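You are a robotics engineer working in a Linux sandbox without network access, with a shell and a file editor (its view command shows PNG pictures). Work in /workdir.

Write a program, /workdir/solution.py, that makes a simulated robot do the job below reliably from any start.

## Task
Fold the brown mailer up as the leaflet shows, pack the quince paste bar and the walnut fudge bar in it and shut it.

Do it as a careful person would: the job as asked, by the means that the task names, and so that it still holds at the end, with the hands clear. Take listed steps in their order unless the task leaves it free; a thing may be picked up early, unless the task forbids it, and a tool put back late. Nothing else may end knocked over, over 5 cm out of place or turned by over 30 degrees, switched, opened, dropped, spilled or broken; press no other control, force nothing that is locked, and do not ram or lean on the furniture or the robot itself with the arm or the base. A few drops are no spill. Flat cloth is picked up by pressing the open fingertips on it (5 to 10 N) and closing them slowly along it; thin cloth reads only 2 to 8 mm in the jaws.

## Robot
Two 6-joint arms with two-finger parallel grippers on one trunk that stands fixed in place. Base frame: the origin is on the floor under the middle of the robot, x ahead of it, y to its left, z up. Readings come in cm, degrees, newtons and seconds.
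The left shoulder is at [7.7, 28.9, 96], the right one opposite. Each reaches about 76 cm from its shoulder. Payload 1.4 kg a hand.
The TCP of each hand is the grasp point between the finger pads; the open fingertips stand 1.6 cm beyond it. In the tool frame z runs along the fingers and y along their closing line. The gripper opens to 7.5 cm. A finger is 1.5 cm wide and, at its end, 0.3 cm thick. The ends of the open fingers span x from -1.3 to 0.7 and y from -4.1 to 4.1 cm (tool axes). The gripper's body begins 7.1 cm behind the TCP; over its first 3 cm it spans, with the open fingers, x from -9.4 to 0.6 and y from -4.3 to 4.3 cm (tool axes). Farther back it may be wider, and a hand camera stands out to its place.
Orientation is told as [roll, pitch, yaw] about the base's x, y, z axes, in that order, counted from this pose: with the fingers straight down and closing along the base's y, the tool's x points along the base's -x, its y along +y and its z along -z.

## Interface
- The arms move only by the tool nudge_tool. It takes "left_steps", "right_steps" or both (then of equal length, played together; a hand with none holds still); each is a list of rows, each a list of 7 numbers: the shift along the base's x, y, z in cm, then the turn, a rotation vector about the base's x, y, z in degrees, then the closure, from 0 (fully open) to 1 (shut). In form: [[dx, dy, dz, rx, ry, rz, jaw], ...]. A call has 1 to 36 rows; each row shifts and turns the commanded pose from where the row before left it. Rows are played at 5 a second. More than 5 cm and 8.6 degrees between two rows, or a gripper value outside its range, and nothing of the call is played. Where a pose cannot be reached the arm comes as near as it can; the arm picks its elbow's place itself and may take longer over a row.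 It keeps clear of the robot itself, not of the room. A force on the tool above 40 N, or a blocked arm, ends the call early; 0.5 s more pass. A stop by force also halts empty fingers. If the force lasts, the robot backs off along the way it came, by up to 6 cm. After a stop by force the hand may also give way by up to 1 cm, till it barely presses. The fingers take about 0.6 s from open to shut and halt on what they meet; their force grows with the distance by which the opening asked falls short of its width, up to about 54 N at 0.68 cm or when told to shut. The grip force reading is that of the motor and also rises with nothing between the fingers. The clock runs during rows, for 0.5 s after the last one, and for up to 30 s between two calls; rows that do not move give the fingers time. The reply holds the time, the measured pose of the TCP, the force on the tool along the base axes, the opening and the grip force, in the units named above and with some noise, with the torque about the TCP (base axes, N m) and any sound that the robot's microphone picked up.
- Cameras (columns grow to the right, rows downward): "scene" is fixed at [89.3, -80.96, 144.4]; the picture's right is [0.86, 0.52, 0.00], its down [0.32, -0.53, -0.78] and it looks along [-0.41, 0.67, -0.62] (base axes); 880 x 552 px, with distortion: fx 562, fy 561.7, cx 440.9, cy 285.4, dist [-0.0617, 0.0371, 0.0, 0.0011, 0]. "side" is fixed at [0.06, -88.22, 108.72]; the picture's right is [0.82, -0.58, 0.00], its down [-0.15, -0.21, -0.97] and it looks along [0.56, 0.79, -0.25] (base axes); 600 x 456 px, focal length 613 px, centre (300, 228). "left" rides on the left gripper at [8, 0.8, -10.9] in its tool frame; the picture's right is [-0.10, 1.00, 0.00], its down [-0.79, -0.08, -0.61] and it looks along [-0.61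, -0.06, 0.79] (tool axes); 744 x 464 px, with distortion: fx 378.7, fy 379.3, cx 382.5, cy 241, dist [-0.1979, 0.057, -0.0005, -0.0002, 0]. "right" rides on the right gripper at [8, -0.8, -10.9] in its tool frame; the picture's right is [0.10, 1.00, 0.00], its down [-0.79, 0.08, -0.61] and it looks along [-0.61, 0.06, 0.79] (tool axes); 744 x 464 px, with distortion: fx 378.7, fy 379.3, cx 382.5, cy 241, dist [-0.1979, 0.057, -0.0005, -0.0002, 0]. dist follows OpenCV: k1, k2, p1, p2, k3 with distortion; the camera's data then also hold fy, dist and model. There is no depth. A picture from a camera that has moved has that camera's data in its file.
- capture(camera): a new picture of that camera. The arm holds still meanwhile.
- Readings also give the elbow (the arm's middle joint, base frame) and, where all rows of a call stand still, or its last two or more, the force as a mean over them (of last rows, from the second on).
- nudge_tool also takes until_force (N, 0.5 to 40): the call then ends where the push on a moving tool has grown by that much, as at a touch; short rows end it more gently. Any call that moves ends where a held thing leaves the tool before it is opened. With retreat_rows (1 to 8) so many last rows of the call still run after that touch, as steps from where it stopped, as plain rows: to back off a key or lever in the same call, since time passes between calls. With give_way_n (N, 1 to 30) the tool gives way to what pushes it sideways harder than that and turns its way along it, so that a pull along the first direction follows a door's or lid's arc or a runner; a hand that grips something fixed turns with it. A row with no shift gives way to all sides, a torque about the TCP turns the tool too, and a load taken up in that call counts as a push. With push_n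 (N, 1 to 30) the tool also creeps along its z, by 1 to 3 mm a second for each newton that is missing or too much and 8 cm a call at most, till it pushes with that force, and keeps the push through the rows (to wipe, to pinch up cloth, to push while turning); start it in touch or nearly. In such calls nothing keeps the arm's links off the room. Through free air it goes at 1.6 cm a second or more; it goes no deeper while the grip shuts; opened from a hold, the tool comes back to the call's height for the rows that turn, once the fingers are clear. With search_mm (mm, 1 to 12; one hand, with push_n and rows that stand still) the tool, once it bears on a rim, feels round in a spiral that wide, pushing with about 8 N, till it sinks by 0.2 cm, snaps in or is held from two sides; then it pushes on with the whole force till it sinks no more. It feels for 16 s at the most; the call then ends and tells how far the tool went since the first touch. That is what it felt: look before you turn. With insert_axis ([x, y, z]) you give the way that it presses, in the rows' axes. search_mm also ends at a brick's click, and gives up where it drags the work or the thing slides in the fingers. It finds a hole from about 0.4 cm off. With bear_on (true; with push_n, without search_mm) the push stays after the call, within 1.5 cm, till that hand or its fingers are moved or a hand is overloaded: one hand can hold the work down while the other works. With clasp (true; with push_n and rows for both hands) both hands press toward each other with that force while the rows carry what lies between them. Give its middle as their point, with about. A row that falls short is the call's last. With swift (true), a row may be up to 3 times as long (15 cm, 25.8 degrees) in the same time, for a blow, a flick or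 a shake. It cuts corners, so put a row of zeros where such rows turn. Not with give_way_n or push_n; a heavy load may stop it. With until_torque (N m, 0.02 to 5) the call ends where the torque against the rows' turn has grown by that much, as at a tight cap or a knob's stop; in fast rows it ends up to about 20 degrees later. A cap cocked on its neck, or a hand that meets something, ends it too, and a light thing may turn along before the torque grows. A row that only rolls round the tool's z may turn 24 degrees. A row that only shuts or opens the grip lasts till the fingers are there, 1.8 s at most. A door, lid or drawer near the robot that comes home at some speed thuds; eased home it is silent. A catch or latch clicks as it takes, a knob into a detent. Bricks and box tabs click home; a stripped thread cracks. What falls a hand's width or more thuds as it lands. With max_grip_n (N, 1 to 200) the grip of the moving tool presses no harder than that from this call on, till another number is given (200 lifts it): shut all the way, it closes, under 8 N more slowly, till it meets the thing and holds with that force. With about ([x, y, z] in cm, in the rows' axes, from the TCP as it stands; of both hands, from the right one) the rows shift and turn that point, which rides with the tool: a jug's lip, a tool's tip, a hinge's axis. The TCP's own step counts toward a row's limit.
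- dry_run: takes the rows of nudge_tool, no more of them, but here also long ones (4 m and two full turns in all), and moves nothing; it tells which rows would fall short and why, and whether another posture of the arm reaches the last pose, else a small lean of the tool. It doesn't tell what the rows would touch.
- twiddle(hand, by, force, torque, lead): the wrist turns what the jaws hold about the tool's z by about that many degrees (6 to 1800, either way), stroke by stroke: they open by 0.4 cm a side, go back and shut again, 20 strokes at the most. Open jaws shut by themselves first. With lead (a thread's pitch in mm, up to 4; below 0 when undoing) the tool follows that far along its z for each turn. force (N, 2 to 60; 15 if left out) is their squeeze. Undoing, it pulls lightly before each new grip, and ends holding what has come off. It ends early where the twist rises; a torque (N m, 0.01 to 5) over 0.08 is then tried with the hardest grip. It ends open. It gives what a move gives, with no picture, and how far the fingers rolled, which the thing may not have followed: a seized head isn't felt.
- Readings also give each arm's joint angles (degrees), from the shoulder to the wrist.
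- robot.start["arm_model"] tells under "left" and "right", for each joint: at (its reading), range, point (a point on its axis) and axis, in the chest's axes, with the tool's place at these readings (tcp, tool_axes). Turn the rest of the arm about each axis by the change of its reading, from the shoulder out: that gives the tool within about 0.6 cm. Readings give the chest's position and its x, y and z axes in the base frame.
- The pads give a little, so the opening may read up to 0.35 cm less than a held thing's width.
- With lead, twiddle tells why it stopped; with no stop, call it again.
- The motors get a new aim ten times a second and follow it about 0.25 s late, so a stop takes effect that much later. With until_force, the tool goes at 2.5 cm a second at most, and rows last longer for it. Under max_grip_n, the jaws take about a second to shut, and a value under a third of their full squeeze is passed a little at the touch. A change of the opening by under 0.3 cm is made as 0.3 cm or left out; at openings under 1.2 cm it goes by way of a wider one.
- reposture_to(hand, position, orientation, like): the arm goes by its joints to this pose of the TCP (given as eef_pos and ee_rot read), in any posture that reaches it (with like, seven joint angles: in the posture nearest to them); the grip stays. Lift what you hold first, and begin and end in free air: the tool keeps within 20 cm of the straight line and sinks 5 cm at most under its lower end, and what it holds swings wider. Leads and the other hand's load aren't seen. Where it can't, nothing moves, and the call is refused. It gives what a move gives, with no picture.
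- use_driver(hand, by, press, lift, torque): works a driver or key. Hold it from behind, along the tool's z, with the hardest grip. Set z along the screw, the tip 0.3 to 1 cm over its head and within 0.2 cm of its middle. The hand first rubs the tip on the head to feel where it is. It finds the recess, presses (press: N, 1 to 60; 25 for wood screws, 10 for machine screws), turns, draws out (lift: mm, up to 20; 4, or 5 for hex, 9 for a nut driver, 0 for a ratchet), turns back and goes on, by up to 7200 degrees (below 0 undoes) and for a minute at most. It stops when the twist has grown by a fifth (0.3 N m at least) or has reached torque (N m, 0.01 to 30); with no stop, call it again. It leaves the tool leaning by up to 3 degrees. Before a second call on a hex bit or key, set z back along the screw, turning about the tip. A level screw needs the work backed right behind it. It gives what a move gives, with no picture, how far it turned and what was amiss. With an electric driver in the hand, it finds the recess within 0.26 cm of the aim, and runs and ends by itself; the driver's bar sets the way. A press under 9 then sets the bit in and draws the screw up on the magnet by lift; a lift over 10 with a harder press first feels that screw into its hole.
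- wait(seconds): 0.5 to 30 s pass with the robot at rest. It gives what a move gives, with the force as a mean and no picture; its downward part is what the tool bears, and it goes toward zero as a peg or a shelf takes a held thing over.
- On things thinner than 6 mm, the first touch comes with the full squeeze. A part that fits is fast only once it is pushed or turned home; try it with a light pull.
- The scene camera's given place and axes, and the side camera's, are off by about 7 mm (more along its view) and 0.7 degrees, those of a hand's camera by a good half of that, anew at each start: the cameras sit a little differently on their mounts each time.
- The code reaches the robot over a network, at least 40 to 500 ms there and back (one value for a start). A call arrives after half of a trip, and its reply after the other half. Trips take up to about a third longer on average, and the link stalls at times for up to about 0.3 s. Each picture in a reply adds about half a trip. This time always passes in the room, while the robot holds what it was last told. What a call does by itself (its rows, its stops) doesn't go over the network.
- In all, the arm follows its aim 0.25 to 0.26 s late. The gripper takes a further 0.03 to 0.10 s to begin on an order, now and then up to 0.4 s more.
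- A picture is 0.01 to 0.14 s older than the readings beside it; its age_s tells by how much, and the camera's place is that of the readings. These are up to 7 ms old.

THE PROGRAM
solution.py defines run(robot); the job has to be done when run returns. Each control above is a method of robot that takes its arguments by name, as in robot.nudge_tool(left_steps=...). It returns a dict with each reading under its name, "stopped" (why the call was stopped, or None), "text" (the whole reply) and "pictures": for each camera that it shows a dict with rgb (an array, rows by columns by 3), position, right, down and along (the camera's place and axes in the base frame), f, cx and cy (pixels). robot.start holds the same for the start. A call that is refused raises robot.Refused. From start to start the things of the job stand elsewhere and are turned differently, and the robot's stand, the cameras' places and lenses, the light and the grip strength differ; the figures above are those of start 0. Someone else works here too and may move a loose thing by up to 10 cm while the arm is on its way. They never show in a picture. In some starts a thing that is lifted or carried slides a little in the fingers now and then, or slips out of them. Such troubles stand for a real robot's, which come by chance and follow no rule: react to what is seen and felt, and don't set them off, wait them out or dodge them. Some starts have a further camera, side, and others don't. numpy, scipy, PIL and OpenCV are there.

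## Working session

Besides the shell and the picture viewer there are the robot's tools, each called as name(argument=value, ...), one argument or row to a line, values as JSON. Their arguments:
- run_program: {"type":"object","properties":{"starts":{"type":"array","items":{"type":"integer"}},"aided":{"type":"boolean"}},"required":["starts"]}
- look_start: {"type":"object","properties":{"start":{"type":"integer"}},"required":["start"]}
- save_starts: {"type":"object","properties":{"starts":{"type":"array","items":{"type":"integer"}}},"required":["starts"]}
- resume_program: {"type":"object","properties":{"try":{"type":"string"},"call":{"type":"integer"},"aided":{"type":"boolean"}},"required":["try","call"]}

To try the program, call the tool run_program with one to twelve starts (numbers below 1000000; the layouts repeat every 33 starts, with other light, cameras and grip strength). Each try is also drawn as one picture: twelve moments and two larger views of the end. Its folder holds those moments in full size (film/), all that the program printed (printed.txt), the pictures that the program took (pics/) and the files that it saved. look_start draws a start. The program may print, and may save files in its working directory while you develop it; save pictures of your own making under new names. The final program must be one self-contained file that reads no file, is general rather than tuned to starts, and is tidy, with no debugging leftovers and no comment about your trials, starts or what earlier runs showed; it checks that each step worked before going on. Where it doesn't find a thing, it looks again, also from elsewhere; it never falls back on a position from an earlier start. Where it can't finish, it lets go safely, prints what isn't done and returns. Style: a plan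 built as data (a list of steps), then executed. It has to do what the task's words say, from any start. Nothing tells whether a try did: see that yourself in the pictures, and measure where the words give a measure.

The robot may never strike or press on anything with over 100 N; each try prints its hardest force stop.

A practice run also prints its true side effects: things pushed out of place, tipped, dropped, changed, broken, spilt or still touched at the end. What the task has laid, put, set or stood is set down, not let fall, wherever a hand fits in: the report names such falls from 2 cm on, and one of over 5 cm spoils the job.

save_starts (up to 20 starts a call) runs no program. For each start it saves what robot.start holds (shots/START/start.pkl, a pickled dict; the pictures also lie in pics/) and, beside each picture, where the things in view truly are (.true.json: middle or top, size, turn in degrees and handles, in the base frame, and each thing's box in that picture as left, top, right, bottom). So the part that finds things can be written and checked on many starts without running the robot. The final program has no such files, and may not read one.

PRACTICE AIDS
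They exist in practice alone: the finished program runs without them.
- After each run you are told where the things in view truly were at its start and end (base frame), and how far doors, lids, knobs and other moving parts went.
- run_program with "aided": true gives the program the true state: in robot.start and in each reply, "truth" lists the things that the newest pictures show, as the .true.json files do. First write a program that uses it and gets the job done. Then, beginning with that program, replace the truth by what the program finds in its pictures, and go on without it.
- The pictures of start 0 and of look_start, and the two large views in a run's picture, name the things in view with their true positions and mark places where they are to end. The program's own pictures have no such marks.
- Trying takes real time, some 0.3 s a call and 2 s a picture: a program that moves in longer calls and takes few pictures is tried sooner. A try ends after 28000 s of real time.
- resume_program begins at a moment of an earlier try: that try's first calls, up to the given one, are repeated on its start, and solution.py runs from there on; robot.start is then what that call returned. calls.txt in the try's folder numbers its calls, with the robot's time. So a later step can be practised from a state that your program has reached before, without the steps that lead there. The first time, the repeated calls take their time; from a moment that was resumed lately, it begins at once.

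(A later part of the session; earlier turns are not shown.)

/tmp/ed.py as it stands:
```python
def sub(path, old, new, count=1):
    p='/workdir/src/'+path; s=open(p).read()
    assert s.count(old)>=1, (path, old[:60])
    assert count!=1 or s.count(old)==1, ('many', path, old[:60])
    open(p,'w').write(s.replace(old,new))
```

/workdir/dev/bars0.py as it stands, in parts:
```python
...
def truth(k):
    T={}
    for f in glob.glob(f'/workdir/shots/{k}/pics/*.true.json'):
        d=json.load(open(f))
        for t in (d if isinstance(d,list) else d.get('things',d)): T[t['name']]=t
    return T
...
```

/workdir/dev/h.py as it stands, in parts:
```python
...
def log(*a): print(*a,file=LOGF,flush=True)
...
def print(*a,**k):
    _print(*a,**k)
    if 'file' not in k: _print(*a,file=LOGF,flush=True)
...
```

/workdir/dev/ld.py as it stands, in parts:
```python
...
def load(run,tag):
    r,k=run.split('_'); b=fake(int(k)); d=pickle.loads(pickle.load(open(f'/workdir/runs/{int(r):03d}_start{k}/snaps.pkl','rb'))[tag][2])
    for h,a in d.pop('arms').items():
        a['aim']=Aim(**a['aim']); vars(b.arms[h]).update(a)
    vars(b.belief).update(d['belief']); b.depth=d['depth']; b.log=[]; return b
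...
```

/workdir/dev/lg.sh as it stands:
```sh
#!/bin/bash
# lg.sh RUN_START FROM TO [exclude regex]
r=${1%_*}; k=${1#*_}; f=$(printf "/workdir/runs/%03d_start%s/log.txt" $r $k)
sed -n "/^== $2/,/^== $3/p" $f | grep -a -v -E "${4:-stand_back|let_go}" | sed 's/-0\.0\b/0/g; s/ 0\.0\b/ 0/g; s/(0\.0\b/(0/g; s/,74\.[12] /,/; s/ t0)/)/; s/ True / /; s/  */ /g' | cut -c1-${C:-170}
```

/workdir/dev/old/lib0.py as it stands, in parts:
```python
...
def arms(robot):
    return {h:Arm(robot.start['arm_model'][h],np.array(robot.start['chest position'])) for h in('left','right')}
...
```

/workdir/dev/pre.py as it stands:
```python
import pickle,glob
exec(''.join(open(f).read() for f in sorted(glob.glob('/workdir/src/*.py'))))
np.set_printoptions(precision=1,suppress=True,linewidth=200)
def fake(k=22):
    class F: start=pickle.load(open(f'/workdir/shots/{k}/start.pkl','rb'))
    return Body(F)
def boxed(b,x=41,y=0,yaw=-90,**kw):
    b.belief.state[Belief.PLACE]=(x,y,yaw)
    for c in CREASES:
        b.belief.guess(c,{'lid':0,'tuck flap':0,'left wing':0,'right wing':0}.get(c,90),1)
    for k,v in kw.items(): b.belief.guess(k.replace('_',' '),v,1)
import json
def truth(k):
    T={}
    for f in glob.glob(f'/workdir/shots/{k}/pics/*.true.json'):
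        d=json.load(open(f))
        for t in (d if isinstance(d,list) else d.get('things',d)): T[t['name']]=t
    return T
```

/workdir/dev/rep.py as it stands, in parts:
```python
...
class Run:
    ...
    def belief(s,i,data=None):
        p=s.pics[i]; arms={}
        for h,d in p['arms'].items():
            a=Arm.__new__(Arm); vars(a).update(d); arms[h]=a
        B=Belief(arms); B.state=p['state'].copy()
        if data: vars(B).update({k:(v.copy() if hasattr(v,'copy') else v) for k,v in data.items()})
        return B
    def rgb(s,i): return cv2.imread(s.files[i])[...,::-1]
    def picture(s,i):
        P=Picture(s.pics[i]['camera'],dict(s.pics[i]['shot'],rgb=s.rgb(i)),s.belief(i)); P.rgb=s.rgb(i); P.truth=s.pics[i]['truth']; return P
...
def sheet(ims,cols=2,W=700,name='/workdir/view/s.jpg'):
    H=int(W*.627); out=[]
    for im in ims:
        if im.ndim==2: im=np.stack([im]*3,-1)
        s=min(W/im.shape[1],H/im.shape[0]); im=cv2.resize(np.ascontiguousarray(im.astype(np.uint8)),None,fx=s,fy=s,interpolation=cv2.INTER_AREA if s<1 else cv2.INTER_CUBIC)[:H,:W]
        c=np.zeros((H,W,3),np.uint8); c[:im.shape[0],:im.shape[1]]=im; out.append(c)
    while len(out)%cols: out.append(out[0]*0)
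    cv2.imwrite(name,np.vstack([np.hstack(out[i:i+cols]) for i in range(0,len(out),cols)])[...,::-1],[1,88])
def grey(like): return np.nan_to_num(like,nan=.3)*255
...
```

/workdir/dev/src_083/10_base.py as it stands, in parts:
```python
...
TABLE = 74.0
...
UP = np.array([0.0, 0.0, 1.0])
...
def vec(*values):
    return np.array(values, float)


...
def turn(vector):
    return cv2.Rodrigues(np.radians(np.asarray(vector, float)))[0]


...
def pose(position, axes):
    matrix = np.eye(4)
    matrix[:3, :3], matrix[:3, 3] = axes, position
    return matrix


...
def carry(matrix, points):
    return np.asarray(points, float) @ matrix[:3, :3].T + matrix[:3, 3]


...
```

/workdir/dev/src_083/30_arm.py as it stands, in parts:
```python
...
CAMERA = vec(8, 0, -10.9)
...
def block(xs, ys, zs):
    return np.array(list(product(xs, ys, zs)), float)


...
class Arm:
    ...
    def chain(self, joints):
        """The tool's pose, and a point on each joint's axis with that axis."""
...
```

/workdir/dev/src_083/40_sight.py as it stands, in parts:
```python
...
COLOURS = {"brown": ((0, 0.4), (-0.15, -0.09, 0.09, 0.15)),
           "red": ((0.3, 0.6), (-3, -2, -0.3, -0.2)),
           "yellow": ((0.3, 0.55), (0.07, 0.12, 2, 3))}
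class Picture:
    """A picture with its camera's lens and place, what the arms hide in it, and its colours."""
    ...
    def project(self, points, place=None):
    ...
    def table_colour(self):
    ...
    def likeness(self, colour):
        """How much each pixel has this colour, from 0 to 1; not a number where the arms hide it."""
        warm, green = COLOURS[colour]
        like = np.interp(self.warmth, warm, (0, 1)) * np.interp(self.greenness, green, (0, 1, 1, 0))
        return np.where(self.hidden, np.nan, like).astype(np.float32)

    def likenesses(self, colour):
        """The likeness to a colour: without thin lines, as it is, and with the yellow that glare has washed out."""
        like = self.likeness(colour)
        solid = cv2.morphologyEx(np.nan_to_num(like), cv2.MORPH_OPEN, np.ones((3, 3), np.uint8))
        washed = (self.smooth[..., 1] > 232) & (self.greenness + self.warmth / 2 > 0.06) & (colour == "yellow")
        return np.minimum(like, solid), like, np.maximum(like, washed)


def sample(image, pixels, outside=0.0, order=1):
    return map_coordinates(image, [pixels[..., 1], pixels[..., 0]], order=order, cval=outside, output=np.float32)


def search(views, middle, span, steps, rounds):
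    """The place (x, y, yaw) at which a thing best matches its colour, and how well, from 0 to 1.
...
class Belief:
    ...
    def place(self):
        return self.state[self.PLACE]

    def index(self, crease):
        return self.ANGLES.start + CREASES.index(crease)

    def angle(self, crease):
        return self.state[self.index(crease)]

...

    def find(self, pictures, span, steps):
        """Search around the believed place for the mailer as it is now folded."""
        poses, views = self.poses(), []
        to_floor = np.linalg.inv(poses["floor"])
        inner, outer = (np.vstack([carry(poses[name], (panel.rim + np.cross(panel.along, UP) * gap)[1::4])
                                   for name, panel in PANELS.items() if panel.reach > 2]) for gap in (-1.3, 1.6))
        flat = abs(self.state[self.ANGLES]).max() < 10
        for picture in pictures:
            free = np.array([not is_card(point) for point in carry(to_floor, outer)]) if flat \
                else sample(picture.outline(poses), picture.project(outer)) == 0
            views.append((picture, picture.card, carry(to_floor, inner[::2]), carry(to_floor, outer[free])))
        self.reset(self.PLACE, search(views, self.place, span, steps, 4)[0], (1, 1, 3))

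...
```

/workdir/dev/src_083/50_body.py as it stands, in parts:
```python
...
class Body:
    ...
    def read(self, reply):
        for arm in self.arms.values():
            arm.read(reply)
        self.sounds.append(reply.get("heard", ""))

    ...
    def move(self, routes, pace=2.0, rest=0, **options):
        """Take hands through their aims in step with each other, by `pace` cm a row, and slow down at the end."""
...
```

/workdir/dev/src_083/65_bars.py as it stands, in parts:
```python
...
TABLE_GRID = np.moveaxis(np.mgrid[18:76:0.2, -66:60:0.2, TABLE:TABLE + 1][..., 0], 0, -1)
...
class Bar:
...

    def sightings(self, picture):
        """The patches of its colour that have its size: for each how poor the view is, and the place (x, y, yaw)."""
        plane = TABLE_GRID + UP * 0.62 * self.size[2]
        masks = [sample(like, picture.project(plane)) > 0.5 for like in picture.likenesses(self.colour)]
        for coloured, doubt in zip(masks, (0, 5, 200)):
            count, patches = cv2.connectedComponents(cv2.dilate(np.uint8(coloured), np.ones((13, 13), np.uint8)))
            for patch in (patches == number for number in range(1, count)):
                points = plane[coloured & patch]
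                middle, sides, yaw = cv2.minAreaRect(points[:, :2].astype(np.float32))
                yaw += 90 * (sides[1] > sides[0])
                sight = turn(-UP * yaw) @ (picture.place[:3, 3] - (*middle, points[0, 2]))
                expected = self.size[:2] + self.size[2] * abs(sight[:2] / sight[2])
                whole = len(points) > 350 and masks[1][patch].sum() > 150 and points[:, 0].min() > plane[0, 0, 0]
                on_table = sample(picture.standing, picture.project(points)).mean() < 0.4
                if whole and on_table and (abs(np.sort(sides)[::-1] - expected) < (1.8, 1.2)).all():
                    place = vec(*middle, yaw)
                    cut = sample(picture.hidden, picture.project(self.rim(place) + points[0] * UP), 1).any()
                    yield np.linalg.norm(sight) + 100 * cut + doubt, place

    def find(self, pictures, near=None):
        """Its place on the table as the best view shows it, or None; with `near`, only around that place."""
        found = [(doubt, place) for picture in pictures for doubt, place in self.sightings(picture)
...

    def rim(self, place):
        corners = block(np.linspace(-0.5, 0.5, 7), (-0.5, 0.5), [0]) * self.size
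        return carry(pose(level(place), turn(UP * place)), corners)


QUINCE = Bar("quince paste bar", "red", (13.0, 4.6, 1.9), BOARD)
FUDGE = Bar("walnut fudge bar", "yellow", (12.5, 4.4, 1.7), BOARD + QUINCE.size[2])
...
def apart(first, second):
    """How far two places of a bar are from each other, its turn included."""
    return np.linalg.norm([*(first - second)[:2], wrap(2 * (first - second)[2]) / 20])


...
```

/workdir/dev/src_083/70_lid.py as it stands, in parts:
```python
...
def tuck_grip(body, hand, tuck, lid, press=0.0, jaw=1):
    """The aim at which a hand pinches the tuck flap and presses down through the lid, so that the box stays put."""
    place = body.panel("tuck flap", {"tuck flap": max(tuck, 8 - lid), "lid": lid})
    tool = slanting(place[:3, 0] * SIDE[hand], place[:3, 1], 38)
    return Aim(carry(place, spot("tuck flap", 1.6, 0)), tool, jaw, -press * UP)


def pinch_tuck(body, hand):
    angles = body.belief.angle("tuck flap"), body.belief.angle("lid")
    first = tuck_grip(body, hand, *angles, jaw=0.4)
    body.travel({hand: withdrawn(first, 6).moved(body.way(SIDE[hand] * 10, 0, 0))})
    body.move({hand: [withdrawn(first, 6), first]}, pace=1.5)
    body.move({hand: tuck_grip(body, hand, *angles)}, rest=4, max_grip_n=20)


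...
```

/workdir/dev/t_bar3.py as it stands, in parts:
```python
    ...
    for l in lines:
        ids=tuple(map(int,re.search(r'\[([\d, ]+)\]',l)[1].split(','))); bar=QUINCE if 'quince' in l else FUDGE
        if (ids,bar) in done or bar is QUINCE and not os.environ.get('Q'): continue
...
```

```bash
cd /workdir; C=150 dev/lg.sh 83_122 12.1 13.1 "stand_back|let_go" | head -40; C=170 dev/lg.sh 83_143 5.1 5.2 "stand_back|let_go" | tail -8; cat dev/pic.py
```

```text
== 12.1 pack the quince paste bar call 376 t757 M(42.7,0.7,y-89) err(-0.1 0 0.1) Ltop=90/93 Lin=90/86 Rtop=89/93 Rin=90/86
 bar quince [77, 78, 79] [43.3 40.6 0. ] err [ 0.3 -0.8 0. ]
 377 take_bar l(-40.3 -4.6 8.7) 
 bar quince [80] [ 43. 42.7 180. ] err [0. 1.3 0. ]
 379 take_bar l(-42.4 1.5 4.2) 
 bar quince [81] None err None
 381 take_bar l(-42.2 -4.7 13.7) 
 bar quince [82] [ 43. 42.7 180. ] err [0. 1.3 0. ]
 383 take_bar l(-42.2 1.4 4.1) 
 bar quince [83] None err None
 385 take_bar l(-42.3 -4.8 8.8) 
 bar quince [84] [ 43.1 42.5 178.6] err [ 0.1 1.1 -1.4]
 387 take_bar l(-42.0 1.4 4.1) 
 bar quince [85] None err None
 389 take_bar l(-42.3 -4.8 11.8) 
 bar quince [86] [ 43.1 42.5 179.1] err [ 0.1 1.1 -0.9]
 391 take_bar l(-42.2 1.5 4.3) 
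 bar quince [87] None err None
pack the quince paste bar: the quince paste bar is not where it was seen
 look#25 402 slr 530/519 err(-0.1 0 0.3) tuck=20/17 Ltop=90/93 Lin=90/86 Rtop=89/93 Rin=90/86 | 
== 12.2 pack the quince paste bar call 402 t792 M(42.7,0.7,y-89) err(-0.1 0 0.3) tuck=20/17 Ltop=90/93 Lin=90/86 Rtop=89/93 Rin=90/86
 bar quince [88, 89, 90] None err None
 403 find_bar l(-38.8 -7.8 24.7)e(-0.5 0.2 0) r(39.5 -9.4 24.5) 
 bar quince [91, 92, 93] [43.3 41.6 0. ] err [0.3 0.2 0. ]
 407 take_bar l(-41.4 -4.3 8.8) 
 bar quince [94] [ 43.1 42.7 180. ] err [0.1 1.3 0. ]
 409 take_bar l(-42.4 1.7 4.3)e(-0.4 0.2 0.2) 
 bar quince [95] [ 43.4 42.3 178.8] err [ 0.4 0.9 -1.2]
 411 take_bar l(-42.2 1.3 0.5) 
 quince paste bar [43. 42.3 75. ] y180 t0
 412 take_bar l(-42.1 1.3 0.3)w4.51 g6 
 quince paste bar [42.8 42.2 76.4] y180 t1
 413 take_bar l(-41.9 1.0 1.7)e(0 -0.4 -0.4)w4.51 g6 
 quince paste bar [38.6 22.7 76.7] y91 t10
 414 pack_bar l(-22.4 -3.7 2.0)e(-0.4 -0.7 -0.5)w4.51 g6 r(22.1 -10.8 25.3) 
 look#26 416 sr 263/268 err(-0.1 0 0.1) tuck=20/17 Ltop=90/93 Lin=90/86 Rtop=89/93 Rin=90/86 | 
 quince paste bar [41.2 1.2 82.6] y91 t10
 417 pack_bar l(-0.7 -1.8 8.1)e(-0.7 -0.3 -0.4)w4.51 g6 
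 quince paste bar [41.9 0.9 80.2] y91 t10
 418 pack_bar l(-0.6 -0.9 5.6)e(-0.6 -0.3 -0.4)w4.51 g6 
 109 wedge_up l(-3.0 28.4 0.5) r(-2.6 16.2 0.8)e(0.4 -0.3 0.5)F(-0 -5 22) tuck=5
 110 wedge_up l(-3.6 27.3 3.9)e(-0.6 0.7 -0.3)F(1 5 -1) r(-2.6 16.2 0.8)e(0.4 -0.3 0.5)F(-1 -5 21) tuck=40
 111 wedge_up l(-3.1 34.0 7.1) r(-2.6 16.2 0.8)e(0.4 -0.3 0.5)F(-0 -3 22) tuck=18
 look#13 114 slr False 141/588 err(0.1 -0.4 0.6) | 
 look#14 114 slr False 138/581 err(0.1 0.9 0.6) | 
raise the back wall: the mailer is not to be seen
 look#15 124 slr 711/863 err(0.1 -0.4 0.6) | 
== 5.2 raise the back wall call 124 t217 M(41.3,-8.6,y-2) err(0.1 -0.4 0.6) 
#!/usr/bin/env python3
"""pic.py RUN_START pattern[,pattern] [cols] [width] -> view/s.jpg (patterns: names in pics/ or film/)"""
import sys,glob,cv2,numpy as np,os
r,k=sys.argv[1].split('_'); run=f'/workdir/runs/{int(r):03d}_start{k}'
fs=[f for p in sys.argv[2].split(',') for f in sorted(glob.glob(f'{run}/pics/{p}*.png') if not p.startswith('f') else glob.glob(f'{run}/film/{p[1:]}*.png'))]
cols=int(sys.argv[3]) if len(sys.argv)>3 else 2; W=int(sys.argv[4]) if len(sys.argv)>4 else 700; H=int(W*.627); ims=[]
for f in fs:
    im=cv2.imread(f); s=min(W/im.shape[1],H/im.shape[0]); im=cv2.resize(im,None,fx=s,fy=s,interpolation=cv2.INTER_AREA)[:H,:W]
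    c=np.zeros((H,W,3),np.uint8); c[:im.shape[0],:im.shape[1]]=im; cv2.putText(c,os.path.basename(f)[:-4],(5,18),0,.55,(0,255,0),2); ims.append(c)
while len(ims)%cols: ims.append(ims[0]*0)
cv2.imwrite('/workdir/view/s.jpg',np.vstack([np.hstack(ims[i:i+cols]) for i in range(0,len(ims),cols)]),[1,88]); print(len(fs))
```

```bash
cd /workdir; cat > /tmp/t1.py <<'EOF'
exec(open('/workdir/dev/rep.py').read())
R=Run('83_122'); ims=[]
for i in (80,81,95):
    P=R.picture(i); L=P.likenesses('red'); ims+=[P.rgb,grey(L[1])]
    plane=TABLE_GRID+UP*.62*1.9
    col=sample(L[1],P.project(plane))>.5
    count, patches = cv2.connectedComponents(cv2.dilate(col.astype(np.uint8), np.ones((13, 13), np.uint8)))
    for p in range(1,count):
        pts=plane[col&(patches==p)]
        if len(pts)>50:
            r=cv2.minAreaRect(pts[:,:2].astype(np.float32)); print(i,len(pts),np.round(r[0],1),np.round(r[1],1),round(r[2]))
    print(P.place[:3,3],P.table_colour(),P.truth['quince paste bar']['centre'])
sheet(ims,2,560)
EOF
python3 /tmp/t1.py
```

```text
80 863 [41.2 42.7] [ 8.4 19. ] 72
80 894 [45.7 58.6] [22.6  2.4] 0
[25.6 41.6 91.8] (array([162.4, 150.3, 137.7], dtype=float32), np.float32(117.448616)) [43.0, 41.4, 74.9]
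81 781 [43.3 45. ] [10.8 14.2] 90
81 467 [48.6 58.6] [15.6  4.1] 8
[31.5 43.8 87.2] (array([163.3, 149.8, 137. ], dtype=float32), np.float32(121.061615)) [43.0, 41.4, 74.9]
95 764 [43.4 42.5] [ 6.1 14. ] 89
95 436 [47.9 58.5] [ 2.6 15.8] 90
[31.5 43.8 87.3] (array([163.4, 149.8, 137.1], dtype=float32), np.float32(133.73163)) [43.0, 41.4, 74.9]
```

View /workdir/view/s.jpg

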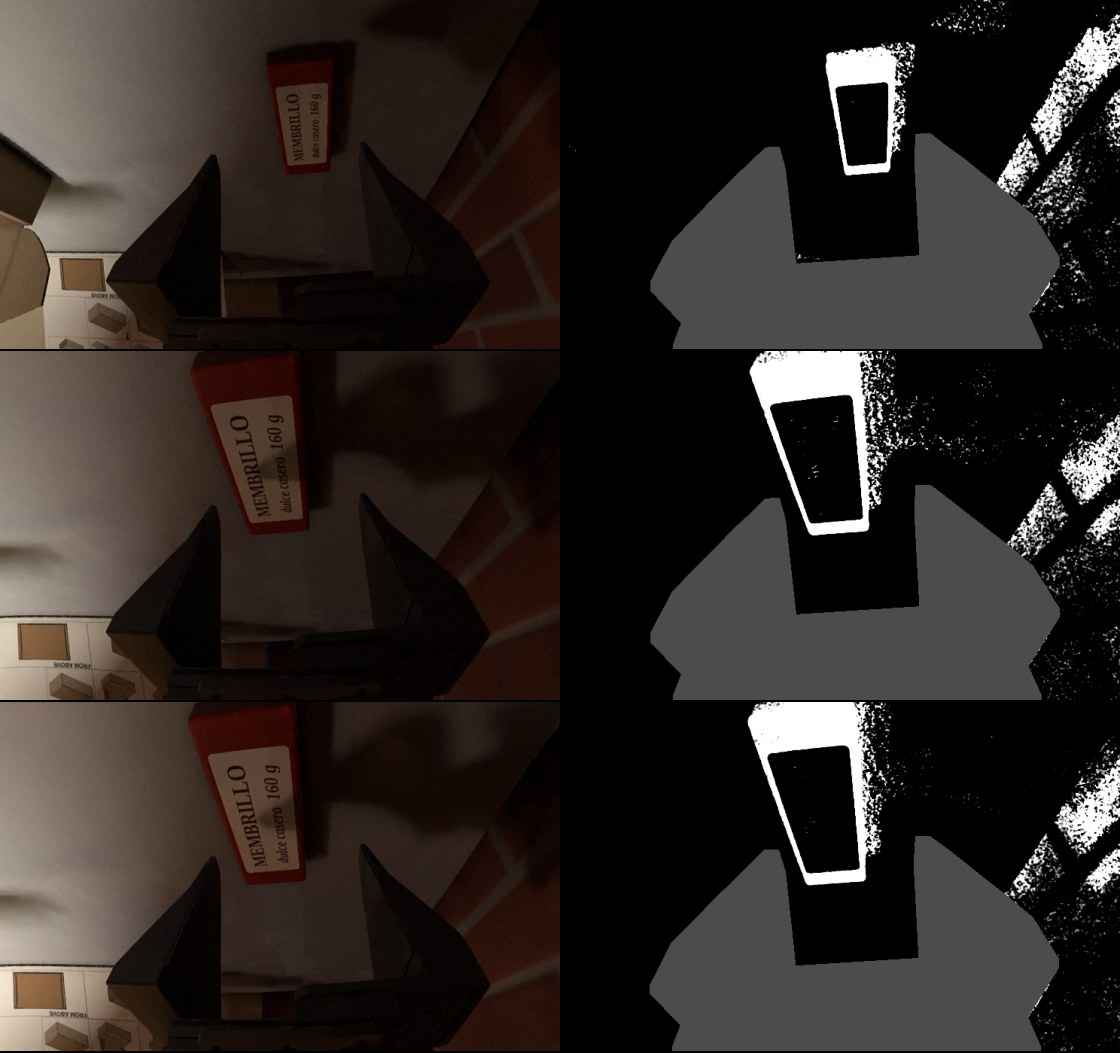

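```bash
cd /workdir; cat > /tmp/t2.py <<'EOF'
exec(open('/workdir/dev/rep.py').read())
import re,sys
for name in '83_122 83_131 83_114 83_132 83_133 83_134 83_136 83_139 83_141 83_143 83_145 83_156'.split():
    R=Run(name); lines=[l for l in open(R.dir+'/log.txt') if l.startswith(' bar ')]
    for bar in (QUINCE,FUDGE):
      ids=[int(re.search(r'\[(\d+)\]',l)[1]) for l in lines if bar.name[:6] in l and re.search(r'\[(\d+)\]',l)]
      for i in ids[-2:-1]:
        P=R.picture(i); t=P.truth[bar.name]; T=pose((*t['centre'][:2],74),turn(UP*t['yaw']))
        def vals(al,ac,z):
            px=P.project(carry(T,block(al,ac,[z])*bar.size)); ok=sample(P.hidden,px,1)==0
            return [np.percentile(sample(im,px)[ok],(10,50,90)) if ok.any() else np.zeros(3) for im in (P.warmth,P.greenness,P.smooth.max(2))]
        ends=vals((-.44,-.4,.4,.44),np.linspace(-.2,.2,9),1); mid=vals(np.linspace(-.2,.2,15),np.linspace(-.15,.15,7),1); sh=vals(np.linspace(-.4,.4,15),(-.8,-.72,.72,.8),0)
        print(name,bar.colour[0],'ends w%.2f g%.2f v%3.0f'%tuple(e[1] for e in ends),'| label w%.2f g%.2f v%3.0f'%tuple(e[1] for e in mid),'| beside w90 %.2f g10 %.2f g90 %.2f v10 %.0f'%(sh[0][2],sh[1][0],sh[1][2],sh[2][0]))
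EOF
python3 /tmp/t2.py
```

```text
83_122 r ends w2.05 g-0.69 v 40 | label w0.49 g-0.03 v 67 | beside w90 0.95 g10 -0.32 g90 -0.01 v10 6
83_122 y ends w0.97 g0.27 v201 | label w0.29 g0.01 v149 | beside w90 0.23 g10 0.00 g90 0.02 v10 65
83_131 r ends w1.40 g-0.57 v 82 | label w0.45 g0.02 v 90 | beside w90 1.09 g10 -0.37 g90 -0.00 v10 11
83_131 y ends w1.27 g0.33 v188 | label w0.40 g0.03 v118 | beside w90 0.30 g10 0.01 g90 0.04 v10 68
83_114 r ends w1.61 g-0.63 v 60 | label w0.47 g-0.03 v 81 | beside w90 0.80 g10 -0.22 g90 -0.02 v10 13
83_114 y ends w0.44 g0.14 v179 | label w0.06 g-0.00 v214 | beside w90 0.17 g10 -0.00 g90 0.02 v10 96
83_132 r ends w1.26 g-0.55 v134 | label w0.18 g0.00 v190 | beside w90 0.08 g10 -0.04 g90 0.00 v10 59
83_132 y ends w1.01 g0.26 v204 | label w0.34 g0.03 v165 | beside w90 1.01 g10 0.00 g90 0.20 v10 91
83_133 r ends w1.87 g-0.67 v 48 | label w0.47 g-0.03 v 80 | beside w90 1.07 g10 -0.23 g90 -0.02 v10 10
83_133 y ends w0.62 g0.11 v138 | label w0.41 g0.01 v106 | beside w90 0.33 g10 0.00 g90 0.02 v10 52
83_134 r ends w0.97 g-0.40 v165 | label w0.34 g0.01 v120 | beside w90 0.11 g10 -0.02 g90 0.00 v10 60
83_134 y ends w0.96 g0.27 v242 | label w0.17 g0.01 v202 | beside w90 0.08 g10 -0.00 g90 0.01 v10 133
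83_136 r ends w1.07 g-0.45 v125 | label w0.25 g0.00 v147 | beside w90 0.63 g10 -0.17 g90 0.00 v10 33
83_136 y ends w1.14 g0.30 v225 | label w0.17 g0.01 v214 | beside w90 0.09 g10 -0.00 g90 0.01 v10 130
83_139 r ends w1.01 g-0.45 v167 | label w0.40 g0.02 v133 | beside w90 0.17 g10 -0.03 g90 0.00 v10 56
83_139 y ends w1.03 g0.28 v219 | label w0.14 g0.01 v196 | beside w90 0.10 g10 -0.00 g90 0.01 v10 118
83_141 r ends w1.19 g-0.54 v133 | label w0.21 g0.00 v150 | beside w90 0.22 g10 -0.04 g90 0.00 v10 41
83_141 y ends w1.14 g0.31 v214 | label w0.14 g0.00 v198 | beside w90 0.08 g10 -0.00 g90 0.01 v10 118
83_143 r ends w1.22 g-0.54 v123 | label w0.35 g0.01 v135 | beside w90 0.11 g10 -0.04 g90 0.00 v10 47
83_143 y ends w1.15 g0.31 v224 | label w0.32 g0.02 v161 | beside w90 0.28 g10 0.00 g90 0.04 v10 77
83_145 r ends w1.20 g-0.55 v147 | label w0.11 g0.00 v219 | beside w90 1.06 g10 -0.18 g90 0.00 v10 25
83_145 y ends w1.23 g0.31 v148 | label w0.22 g0.01 v136 | beside w90 0.14 g10 -0.01 g90 0.02 v10 52
83_156 r ends w1.30 g-0.52 v136 | label w0.20 g0.01 v192 | beside w90 0.97 g10 -0.12 g90 0.00 v10 34
83_156 y ends w0.99 g0.33 v254 | label w0.11 g0.03 v251 | beside w90 0.08 g10 0.00 g90 0.02 v10 151
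```

```bash
cd /workdir; cat > dev/t_bar4.py <<'EOF'
exec(open('/workdir/dev/rep.py').read())
import re,sys,collections
names=sys.argv[1:]
def variant(dark,green):
    def f(self,colour):
        old=COLOURS['red']; COLOURS['red']=((0.3,0.6),(-3,-2,*green))
        like=self.likeness(colour); COLOURS['red']=old
        like=like*(self.smooth.max(2)>dark)
        solid = cv2.morphologyEx(np.nan_to_num(like), cv2.MORPH_OPEN, np.ones((3, 3), np.uint8))
        return np.minimum(like, solid), like, like
    return f
V={'now':variant(0,(-.3,-.2)),'d20':variant(20,(-.3,-.2)),'d28':variant(28,(-.3,-.2)),'g':variant(0,(-.37,-.27)),'d20g':variant(20,(-.35,-.25))}
ERR=collections.defaultdict(list)
for name in names:
    R=Run(name); lines=[l for l in open(R.dir+'/log.txt') if l.startswith(' bar quince')]; done=set()
    for l in lines:
        ids=tuple(map(int,re.search(r'\[([\d, ]+)\]',l)[1].split(',')))
        if ids in done: continue
        done.add(ids); t=R.pics[ids[-1]]['truth'].get(QUINCE.name)
        if not t or t['centre'][2]>75.1: continue
        tp=np.r_[t['centre'][:2],t['yaw']]
        for gain in (1,.7):
          ps=[Picture(R.pics[i]['camera'],dict(R.pics[i]['shot'],rgb=(R.rgb(i)*gain).astype(np.uint8)),R.belief(i)) for i in ids]
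          for k,f in V.items():
            Picture.likenesses=f; p=QUINCE.find(ps)
            ERR[gain,'close' if len(ids)==1 else 'far',k].append(np.nan if p is None else apart(p,tp))
for k in sorted(ERR):
    e=np.array(ERR[k]); print(k,len(e),'miss',np.isnan(e).sum(),'med %.2f p90 %.2f max %.2f'%tuple(np.nanpercentile(e,(50,90,100))))
EOF
python3 dev/t_bar4.py 83_122 83_131 83_114 83_132 83_133 83_134 83_136 83_139 83_141 83_143 83_145 83_156
```

```text
(0.7, 'close', 'd20') 60 miss 1 med 0.78 p90 1.12 max 1.36
(0.7, 'close', 'd20g') 60 miss 1 med 0.81 p90 1.18 max 1.36
(0.7, 'close', 'd28') 60 miss 4 med 0.79 p90 1.12 max 1.36
(0.7, 'close', 'g') 60 miss 0 med 0.87 p90 1.22 max 1.33
(0.7, 'close', 'now') 60 miss 6 med 0.89 p90 1.29 max 1.38
(0.7, 'far', 'd20') 36 miss 8 med 0.82 p90 1.14 max 2.28
(0.7, 'far', 'd20g') 36 miss 13 med 0.67 p90 1.13 max 2.32
(0.7, 'far', 'd28') 36 miss 12 med 0.72 p90 1.14 max 2.23
(0.7, 'far', 'g') 36 miss 15 med 0.81 p90 1.10 max 2.32
(0.7, 'far', 'now') 36 miss 8 med 0.85 p90 1.14 max 2.28
(1, 'close', 'd20') 60 miss 0 med 0.77 p90 1.11 max 1.37
(1, 'close', 'd20g') 60 miss 0 med 0.78 p90 1.17 max 1.36
(1, 'close', 'd28') 60 miss 1 med 0.78 p90 1.12 max 1.36
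(1, 'close', 'g') 60 miss 0 med 0.89 p90 1.22 max 1.37
(1, 'close', 'now') 60 miss 7 med 0.89 p90 1.30 max 1.38
(1, 'far', 'd20') 36 miss 8 med 0.85 p90 1.14 max 2.28
(1, 'far', 'd20g') 36 miss 13 med 0.73 p90 1.13 max 2.33
(1, 'far', 'd28') 36 miss 8 med 0.81 p90 1.14 max 2.28
(1, 'far', 'g') 36 miss 16 med 0.79 p90 1.07 max 2.33
(1, 'far', 'now') 36 miss 8 med 0.86 p90 1.14 max 2.28
```

```bash
cd /workdir; cat > /tmp/e3.py <<'EOF'
exec(open('/tmp/ed.py').read())
sub('40_sight.py','''        like = self.likeness(colour)
        solid''','''        like = self.likeness(colour) * (self.smooth.max(2) > 20)        # deep shadows take on the colour beside them
        solid''')
s=open('/workdir/src/65_bars.py').read()
a=s.index("    def sightings"); b=s.index("    def find(")
s=s[:a]+'''    def sightings(self, picture):
        """The patches of its colour, size and pale label: for each how poor the view is, and its place (x, y, yaw)."""
        plane, likes = TABLE_GRID + UP * 0.62 * self.size[2], picture.likenesses(self.colour)
        masks = [sample(like, picture.project(plane)) > 0.5 for like in likes]
        for coloured, doubt in zip(masks, (0, 5, 200)):
            count, patches = cv2.connectedComponents(cv2.dilate(np.uint8(coloured), np.ones((13, 13), np.uint8)))
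            for patch in (patches == number for number in range(1, count)):
                points = plane[coloured & patch]
                middle, sides, yaw = cv2.minAreaRect(points[:, :2].astype(np.float32))
                place = vec(*middle, yaw + 90 * (sides[1] > sides[0]))
                sight = turn(-UP * place) @ (picture.place[:3, 3] - (*middle, points[0, 2]))
                expected = self.size[:2] + self.size[2] * abs(sight[:2] / sight[2])
                whole = len(points) > 350 and masks[1][patch].sum() > 150 and points[:, 0].min() > plane[0, 0, 0]
                on_table = sample(picture.standing, picture.project(points)).mean() < 0.4
                label = self.rim(place, 0.3) + (TABLE + self.size[2]) * UP
                labelled = np.mean(sample(likes[1], picture.project(label)) > 0.5) < 0.5
                if whole and on_table and labelled and (abs(np.sort(sides)[::-1] - expected) < (1.8, 1.2)).all():
                    cut = sample(picture.hidden, picture.project(self.rim(place) + points[0] * UP), 1).any()
                    yield np.linalg.norm(sight) + 100 * cut + doubt, place

'''+s[b:]
open('/workdir/src/65_bars.py','w').write(s)
sub('65_bars.py','''    def rim(self, place):
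        corners = block(np.linspace(-0.5, 0.5, 7), (-0.5, 0.5), [0]) * self.size
''','''    def rim(self, place, scale=1.0):
        corners = block(np.linspace(-0.5, 0.5, 7), (-0.5, 0.5), [0]) * self.size * scale
''')
EOF
python3 /tmp/e3.py; cat dev/pre.py | head -20
cat > dev/t_bar5.py <<'EOF'
exec(open('/workdir/dev/rep.py').read())
import re,sys,collections,inspect,textwrap
src=open('/workdir/src/65_bars.py').read(); a=src.index("    def sightings"); b=src.index("    def find(")
exec(textwrap.dedent(src[a:b]).replace('def sightings','def raw').replace('and labelled ','').replace('+ doubt, place','+ doubt, place, np.mean(sample(likes[1], picture.project(label)) > 0.5)'))
good=[];bad=[]
for name in sys.argv[1:]:
    R=Run(name); lines=[l for l in open(R.dir+'/log.txt') if l.startswith(' bar ')]; done=set()
    for l in lines:
      for i in map(int,re.search(r'\[([\d, ]+)\]',l)[1].split(',')):
        if i in done: continue
        done.add(i); P=R.picture(i)
        for bar in (QUINCE,FUDGE):
            t=P.truth.get(bar.name)
            if not t: continue
            for d,p,lab in raw(bar,P):
                ok=np.linalg.norm(p[:2]-t['centre'][:2])<3
                (good if ok else bad).append(lab)
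                if not ok or lab>.3: print(name,i,P.camera,bar.colour,'OK' if ok else 'FALSE','%.0f'%d,np.round(p),'label %.2f'%lab)
print(len(good),np.percentile(good,(50,90,99,100)),len(bad))
EOF
python3 dev/t_bar5.py 83_122 83_131 83_114 83_132 83_133 83_134 83_136 83_139 83_141 83_143 83_145 83_156 | tail -40
```

```text
import pickle,glob
exec(''.join(open(f).read() for f in sorted(glob.glob('/workdir/src/*.py'))))
np.set_printoptions(precision=1,suppress=True,linewidth=200)
def fake(k=22):
    class F: start=pickle.load(open(f'/workdir/shots/{k}/start.pkl','rb'))
    return Body(F)
def boxed(b,x=41,y=0,yaw=-90,**kw):
    b.belief.state[Belief.PLACE]=(x,y,yaw)
    for c in CREASES:
        b.belief.guess(c,{'lid':0,'tuck flap':0,'left wing':0,'right wing':0}.get(c,90),1)
    for k,v in kw.items(): b.belief.guess(k.replace('_',' '),v,1)
import json
def truth(k):
    T={}
    for f in glob.glob(f'/workdir/shots/{k}/pics/*.true.json'):
        d=json.load(open(f))
        for t in (d if isinstance(d,list) else d.get('things',d)): T[t['name']]=t
    return T
83_131 13 scene yellow FALSE 103 [ 61. -63.  27.] label 0.29
83_131 13 scene yellow FALSE 108 [ 61. -63.  27.] label 0.29
83_131 13 scene yellow FALSE 303 [ 61. -63.  27.] label 0.29
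83_131 18 scene yellow FALSE 103 [ 61. -63.  30.] label 0.50
83_131 18 scene yellow FALSE 108 [ 61. -63.  30.] label 0.50
83_131 18 scene yellow FALSE 303 [ 61. -63.  30.] label 0.50
83_131 71 scene yellow FALSE 103 [ 61. -63.  30.] label 0.50
83_131 71 scene yellow FALSE 108 [ 61. -63.  30.] label 0.50
83_131 71 scene yellow FALSE 303 [ 61. -63.  30.] label 0.50
83_131 74 scene yellow FALSE 103 [ 61. -63.  30.] label 0.50
83_131 74 scene yellow FALSE 108 [ 61. -63.  30.] label 0.50
83_131 74 scene yellow FALSE 303 [ 61. -63.  30.] label 0.50
83_131 82 scene yellow FALSE 103 [ 61. -63.  27.] label 0.29
83_131 82 scene yellow FALSE 108 [ 61. -63.  27.] label 0.29
83_131 82 scene yellow FALSE 303 [ 61. -63.  27.] label 0.29
622 [0. 0. 0. 0.] 15
```

```bash
cd /workdir; python3 - <<'EOF'
exec(open('/tmp/ed.py').read())
sub('65_bars.py','picture.project(label)) > 0.5) < 0.5','picture.project(label)) > 0.5) < 0.2')
EOF
grep -n "^50[1-3]\b\|^ *50[1-3]\b\|^52[6-8]" runs/083_start122/calls.txt | cut -c1-300; ls runs/083_start122 runs/083_start122/film; cat dev/ld.py; grep -a -h "crease_tuck" runs/08[23]*/log.txt | grep -a -v EXTRA | awk 'NR%2==1' | cut -c1-120 | head -30
```

```text
501:501 1001.4 s nudge_tool
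502:502 1008.4 s nudge_tool
503:503 1009.8 s nudge_tool
526:526 1052.9 s nudge_tool
527:527 1059.8 s nudge_tool
528:528 1061.2 s nudge_tool
runs/083_start122:
calls.txt
film
film.png
log.txt
looks.pkl
pics
printed.txt
snaps.pkl
solution.py

runs/083_start122/film:
00_0s.png
01_60s.png
02_154s.png
03_273s.png
04_399s.png
05_560s.png
06_688s.png
07_876s.png
08_984s.png
09_1042s.png
10_1165s.png
11_1225s.png
exec(open('/workdir/dev/pre.py').read())
from scipy.spatial import cKDTree
def load(run,tag):
    r,k=run.split('_'); b=fake(int(k)); d=pickle.loads(pickle.load(open(f'/workdir/runs/{int(r):03d}_start{k}/snaps.pkl','rb'))[tag][2])
    for h,a in d.pop('arms').items():
        a['aim']=Aim(**a['aim']); vars(b.arms[h]).update(a)
    vars(b.belief).update(d['belief']); b.depth=d['depth']; b.log=[]; return b
def cmd_points(a):
    q=copy(a); q.joints=a.asked; q.reading=a.command; q.flaws=0*a.flaws; return q.parts(True)
def gap(b):
    L,R=(cmd_points(b.arms[h]) for h in HANDS)
    return min((cKDTree(p).query(q)[0].min(),i,j) for i,p in enumerate(L) for j,q in enumerate(R))
def play(b,arms,commands,**o):
    for a,(c,j) in zip(arms,commands[-1]):
        a.command=a.chain(c)[0]; a.asked=c; a.jaw=j; a.joints=a.goal; a.reading=a.chain(a.goal)[0]; a.opening=7.5*(1-j)
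    b.log.append((gap(b),max(np.linalg.norm(a.command[:3,3]-a.reading[:3,3]) for a in b.arms.values())))
Body.play=play; Body.wait=lambda b,s:None
class Stop(Exception): pass
def look(b,*a,**k): raise Stop
Body.look=look
  448 crease_tuck r(0.2 6.5 17.6)e(0.2 -0.2 0.5)F(1 -1 8)w0.26 g22 lid=-7 tuck=91
  459 crease_tuck r(0.1 6.2 17.7)e(0.1 -0.1 0.6)F(2 1 7)w0.24 g19 lid=-10 tuck=92
  461 crease_tuck r(0.0 6.3 17.7)e(0.0 -0.3 0.5)F(1 0 7)w0.25 g22 lid=-10 tuck=92
  511 crease_tuck r(-0.1 6.3 17.5)F(-1 1 8)w0.23 g24 lid=-11 tuck=93
  470 crease_tuck r(0.2 6.6 17.6)e(0.2 0.0 0.5)F(0 -1 9)w0.24 g24 bwall=89 lid=-10 tuck=92
  442 crease_tuck r(-0.1 6.9 17.7)e(-0.1 0.2 0.6)F(1 -0 7)w0.23 g25 lid=-12 tuck=93
  468 crease_tuck r(-0.2 6.4 17.7)e(-0.2 -0.2 0.5)F(-0 1 7)w0.24 g22 lid=-10 tuck=92
  506 crease_tuck r(0.1 6.8 17.7)e(0.1 0.2 0.6)F(0 -1 7)w0.26 g18 lid=-13 tuck=95
  481 crease_tuck r(0.0 6.4 17.7)e(0.0 -0.1 0.6)F(-1 0 8)w0.26 g19 lid=-10 tuck=91
  453 crease_tuck r(0.2 6.6 17.7)e(0.2 -0.0 0.6)F(-1 -1 9)w0.26 g20 bwall=89 lid=-9 tuck=91
  502 crease_tuck r(0.3 7.1 17.7)w0.22 g24 lid=-3 tuck=85 M(43.6,0.7,74.1 y-88 t0)
  466 crease_tuck r(0.0 7.2 17.5)F(2 0 7)w0.25 g23 lid=-4 tuck=91 M(40.7,0.0,74.7 y-88 t6)
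  471 crease_tuck r(0.1 6.6 17.7)e(0.1 -0.0 0.5)F(-0 0 7)w0.24 g23 lid=-13 tuck=93
  455 crease_tuck r(0.0 6.6 17.6)e(0.0 -0.2 0.5)F(0 -1 8)w0.27 g17 lid=-11 tuck=92
  485 crease_tuck r(0.0 6.6 17.6)e(0.0 0.1 0.5)F(1 -1 8)w0.25 g23 bwall=89 lid=-10 tuck=92
  465 crease_tuck r(0.0 6.1 17.7)e(0.0 -0.3 0.6)F(0 -0 8)w0.24 g22 lid=-7 tuck=90
  500 crease_tuck r(-0.1 6.3 17.8)e(-0.1 -0.2 0.6)F(2 -0 6)w0.25 g23 bwall=89 lid=-9 tuck=91
  499 crease_tuck r(0.2 6.8 17.5)e(0.2 0.1 0.4)F(0 0 7)w0.25 g23 lid=-12 tuck=94
  459 crease_tuck r(-0.1 6.4 17.7)e(-0.1 -0.1 0.6)F(-0 -0 6)w0.24 g20 bwall=89 lid=-9 tuck=92
  492 crease_tuck r(-0.1 6.8 17.5)F(1 1 7)w0.23 g23 lid=-12 tuck=92
  498 crease_tuck r(0.1 6.4 17.6)e(0.1 -0.0 0.5)F(1 -0 7)w0.24 g25 lid=-10 tuck=92
```

```bash
cd /workdir; cat > /tmp/t3.py <<'EOF'
exec(open('/workdir/dev/ld.py').read().replace('fake(int(k))','fake(int(k)%33)'))
import os
for run,tag in [('83_122','16.1'),('83_122','16.2'),('83_131','16.1'),('83_132','16.1'),('83_133','16.1'),('83_134','16.1'),('83_143','16.1'),('82_122','16.1'),('65_0','16.1'),('65_5','16.1')]:
    try: b=load(run,tag)
    except Exception as e: print(run,'-',e); continue
    A=b.arms['right']
    pinch_tuck(b,'right')
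    steps = np.linspace((b.belief.angle("tuck flap"), -3), (95, -15), 26); o=[]
    for st in steps:
        b.move({'right':tuck_grip(b,'right',*st,5.5)},pace=.5); o.append(A.asked.copy())
    pts=A.chain(A.asked)[1]
    print(run,tag,b.belief.place,'end',o[-1],'d',o[-1]-o[-2],'flaws',A.flaws[:6],'elbow',pts[2],'wrist',pts[3],'cam',carry(A.command,CAMERA))
print(A.limits)
EOF
python3 /tmp/t3.py
```

```text
83_122 16.1 [ 41.6   0.7 -88.1] end [ 40.1  39.1 134.7 -60.5  90.  -80.4] d [ 0.1  2.6  0.1 -4.8  0.4 -1.7] flaws [ 0.2  0.6  0.5 -3.7 -0.1 -2.8] elbow [ 20.3 -18.  116.5] wrist [ 26.9 -12.4  92.8] cam [ 43.3 -14.6  85.7]
83_122 16.2 [ 42.1   0.2 -89.3] end [ 39.4  39.1 134.5 -60.3  90.6 -80.2] d [ 0.1  2.5  0.1 -4.8  0.4 -1.7] flaws [ 0.2  0.6  0.5 -3.7 -0.1 -2.8] elbow [ 20.4 -18.1 116.5] wrist [ 27.1 -12.6  92.8] cam [ 43.5 -15.   85.7]
83_131 16.1 [ 40.8   0.2 -88.4] end [ 42.   34.3 140.3 -64.8  92.4 -79. ] d [ 0.1  2.7  0.2 -5.1  0.5 -1.7] flaws [-0.   0.8  0.1  1.  -0.8 -2.4] elbow [ 18.6 -18.7 117.8] wrist [ 24.7 -13.2  94. ] cam [ 41.2 -15.   87.5]
83_132 16.1 [ 40.7  -0.2 -89.4] end [ 39.9  37.  139.1 -62.7  87.7 -83.9] d [ 0.1  2.6  0.1 -4.8  0.4 -1.7] flaws [ 0.9  0.9 -0.3 -3.4  4.   1.2] elbow [ 19.7 -18.5 117.1] wrist [ 25.6 -13.6  93.1] cam [ 42.5 -15.2  86.4]
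83_133 16.1 [ 40.4   0.2 -90.9] end [ 44.1  35.8 138.4 -64.1  97.5 -86.5] d [ 0.1  2.6  0.2 -4.9  0.5 -1.8] flaws [-1.   1.2 -0.1 -0.2 -2.3  5.4] elbow [ 18.5 -17.8 117.4] wrist [ 24.6 -12.   93.7] cam [ 41.2 -14.   89. ]
83_134 16.1 [ 41.1   0.3 -87. ] end [ 40.8  37.3 139.6 -66.3  88.1 -83.1] d [ 0.1  2.8  0.  -5.   0.4 -1.7] flaws [ 0.4  0.5 -0.4 -1.1  1.7 -0.4] elbow [ 19.6 -18.3 117. ] wrist [ 25.2 -13.5  92.9] cam [ 42.3 -14.7  86.7]
83_143 16.1 [ 41.6  -0.3 -88.7] end [ 39.2  37.7 137.4 -63.1  88.7 -82.4] d [ 0.1  2.6  0.1 -4.8  0.4 -1.7] flaws [ 0.8  0.5 -0.3 -2.3  1.7 -0.9] elbow [ 20.1 -18.5 116.9] wrist [ 26.3 -13.4  93. ] cam [ 43.2 -15.3  86.4]
82_122 16.1 [ 40.9  -0.6 -89.9] end [ 39.9  37.9 138.2 -63.1  91.6 -80.3] d [ 0.1  2.8  0.1 -5.   0.4 -1.7] flaws [ 0.2  0.6  0.5 -3.6 -0.1 -2.8] elbow [ 20.  -18.3 116.8] wrist [ 25.8 -13.4  92.8] cam [ 42.2 -15.8  85.9]
65_0 16.1 [ 39.6  -0.5 -89.6] end [ 41.4  36.  143.5 -66.8  89.3 -84.2] d [ 0.1  3.  -0.  -5.1  0.4 -1.8] flaws [ 0.8  0.9 -0.3 -3.4  4.   1.1] elbow [ 19.2 -18.4 117.4] wrist [ 23.8 -14.3  92.9] cam [ 40.8 -15.7  86.7]
65_5 16.1 [ 40.5   0.  271.5] end [ 42.3  37.2 138.7 -63.1  93.8 -81.6] d [ 0.1  2.8  0.1 -5.1  0.4 -1.8] flaws [-0.3 -0.5  0.3 -3.1 -1.9 -1.6] elbow [ 19.3 -17.9 117. ] wrist [ 25.  -12.7  93. ] cam [ 41.3 -14.9  86.6]
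[[-148.  -88.    2.  -88.    2. -118.]
 [ 173.  118.  175.   88.  178.  118.]]
```

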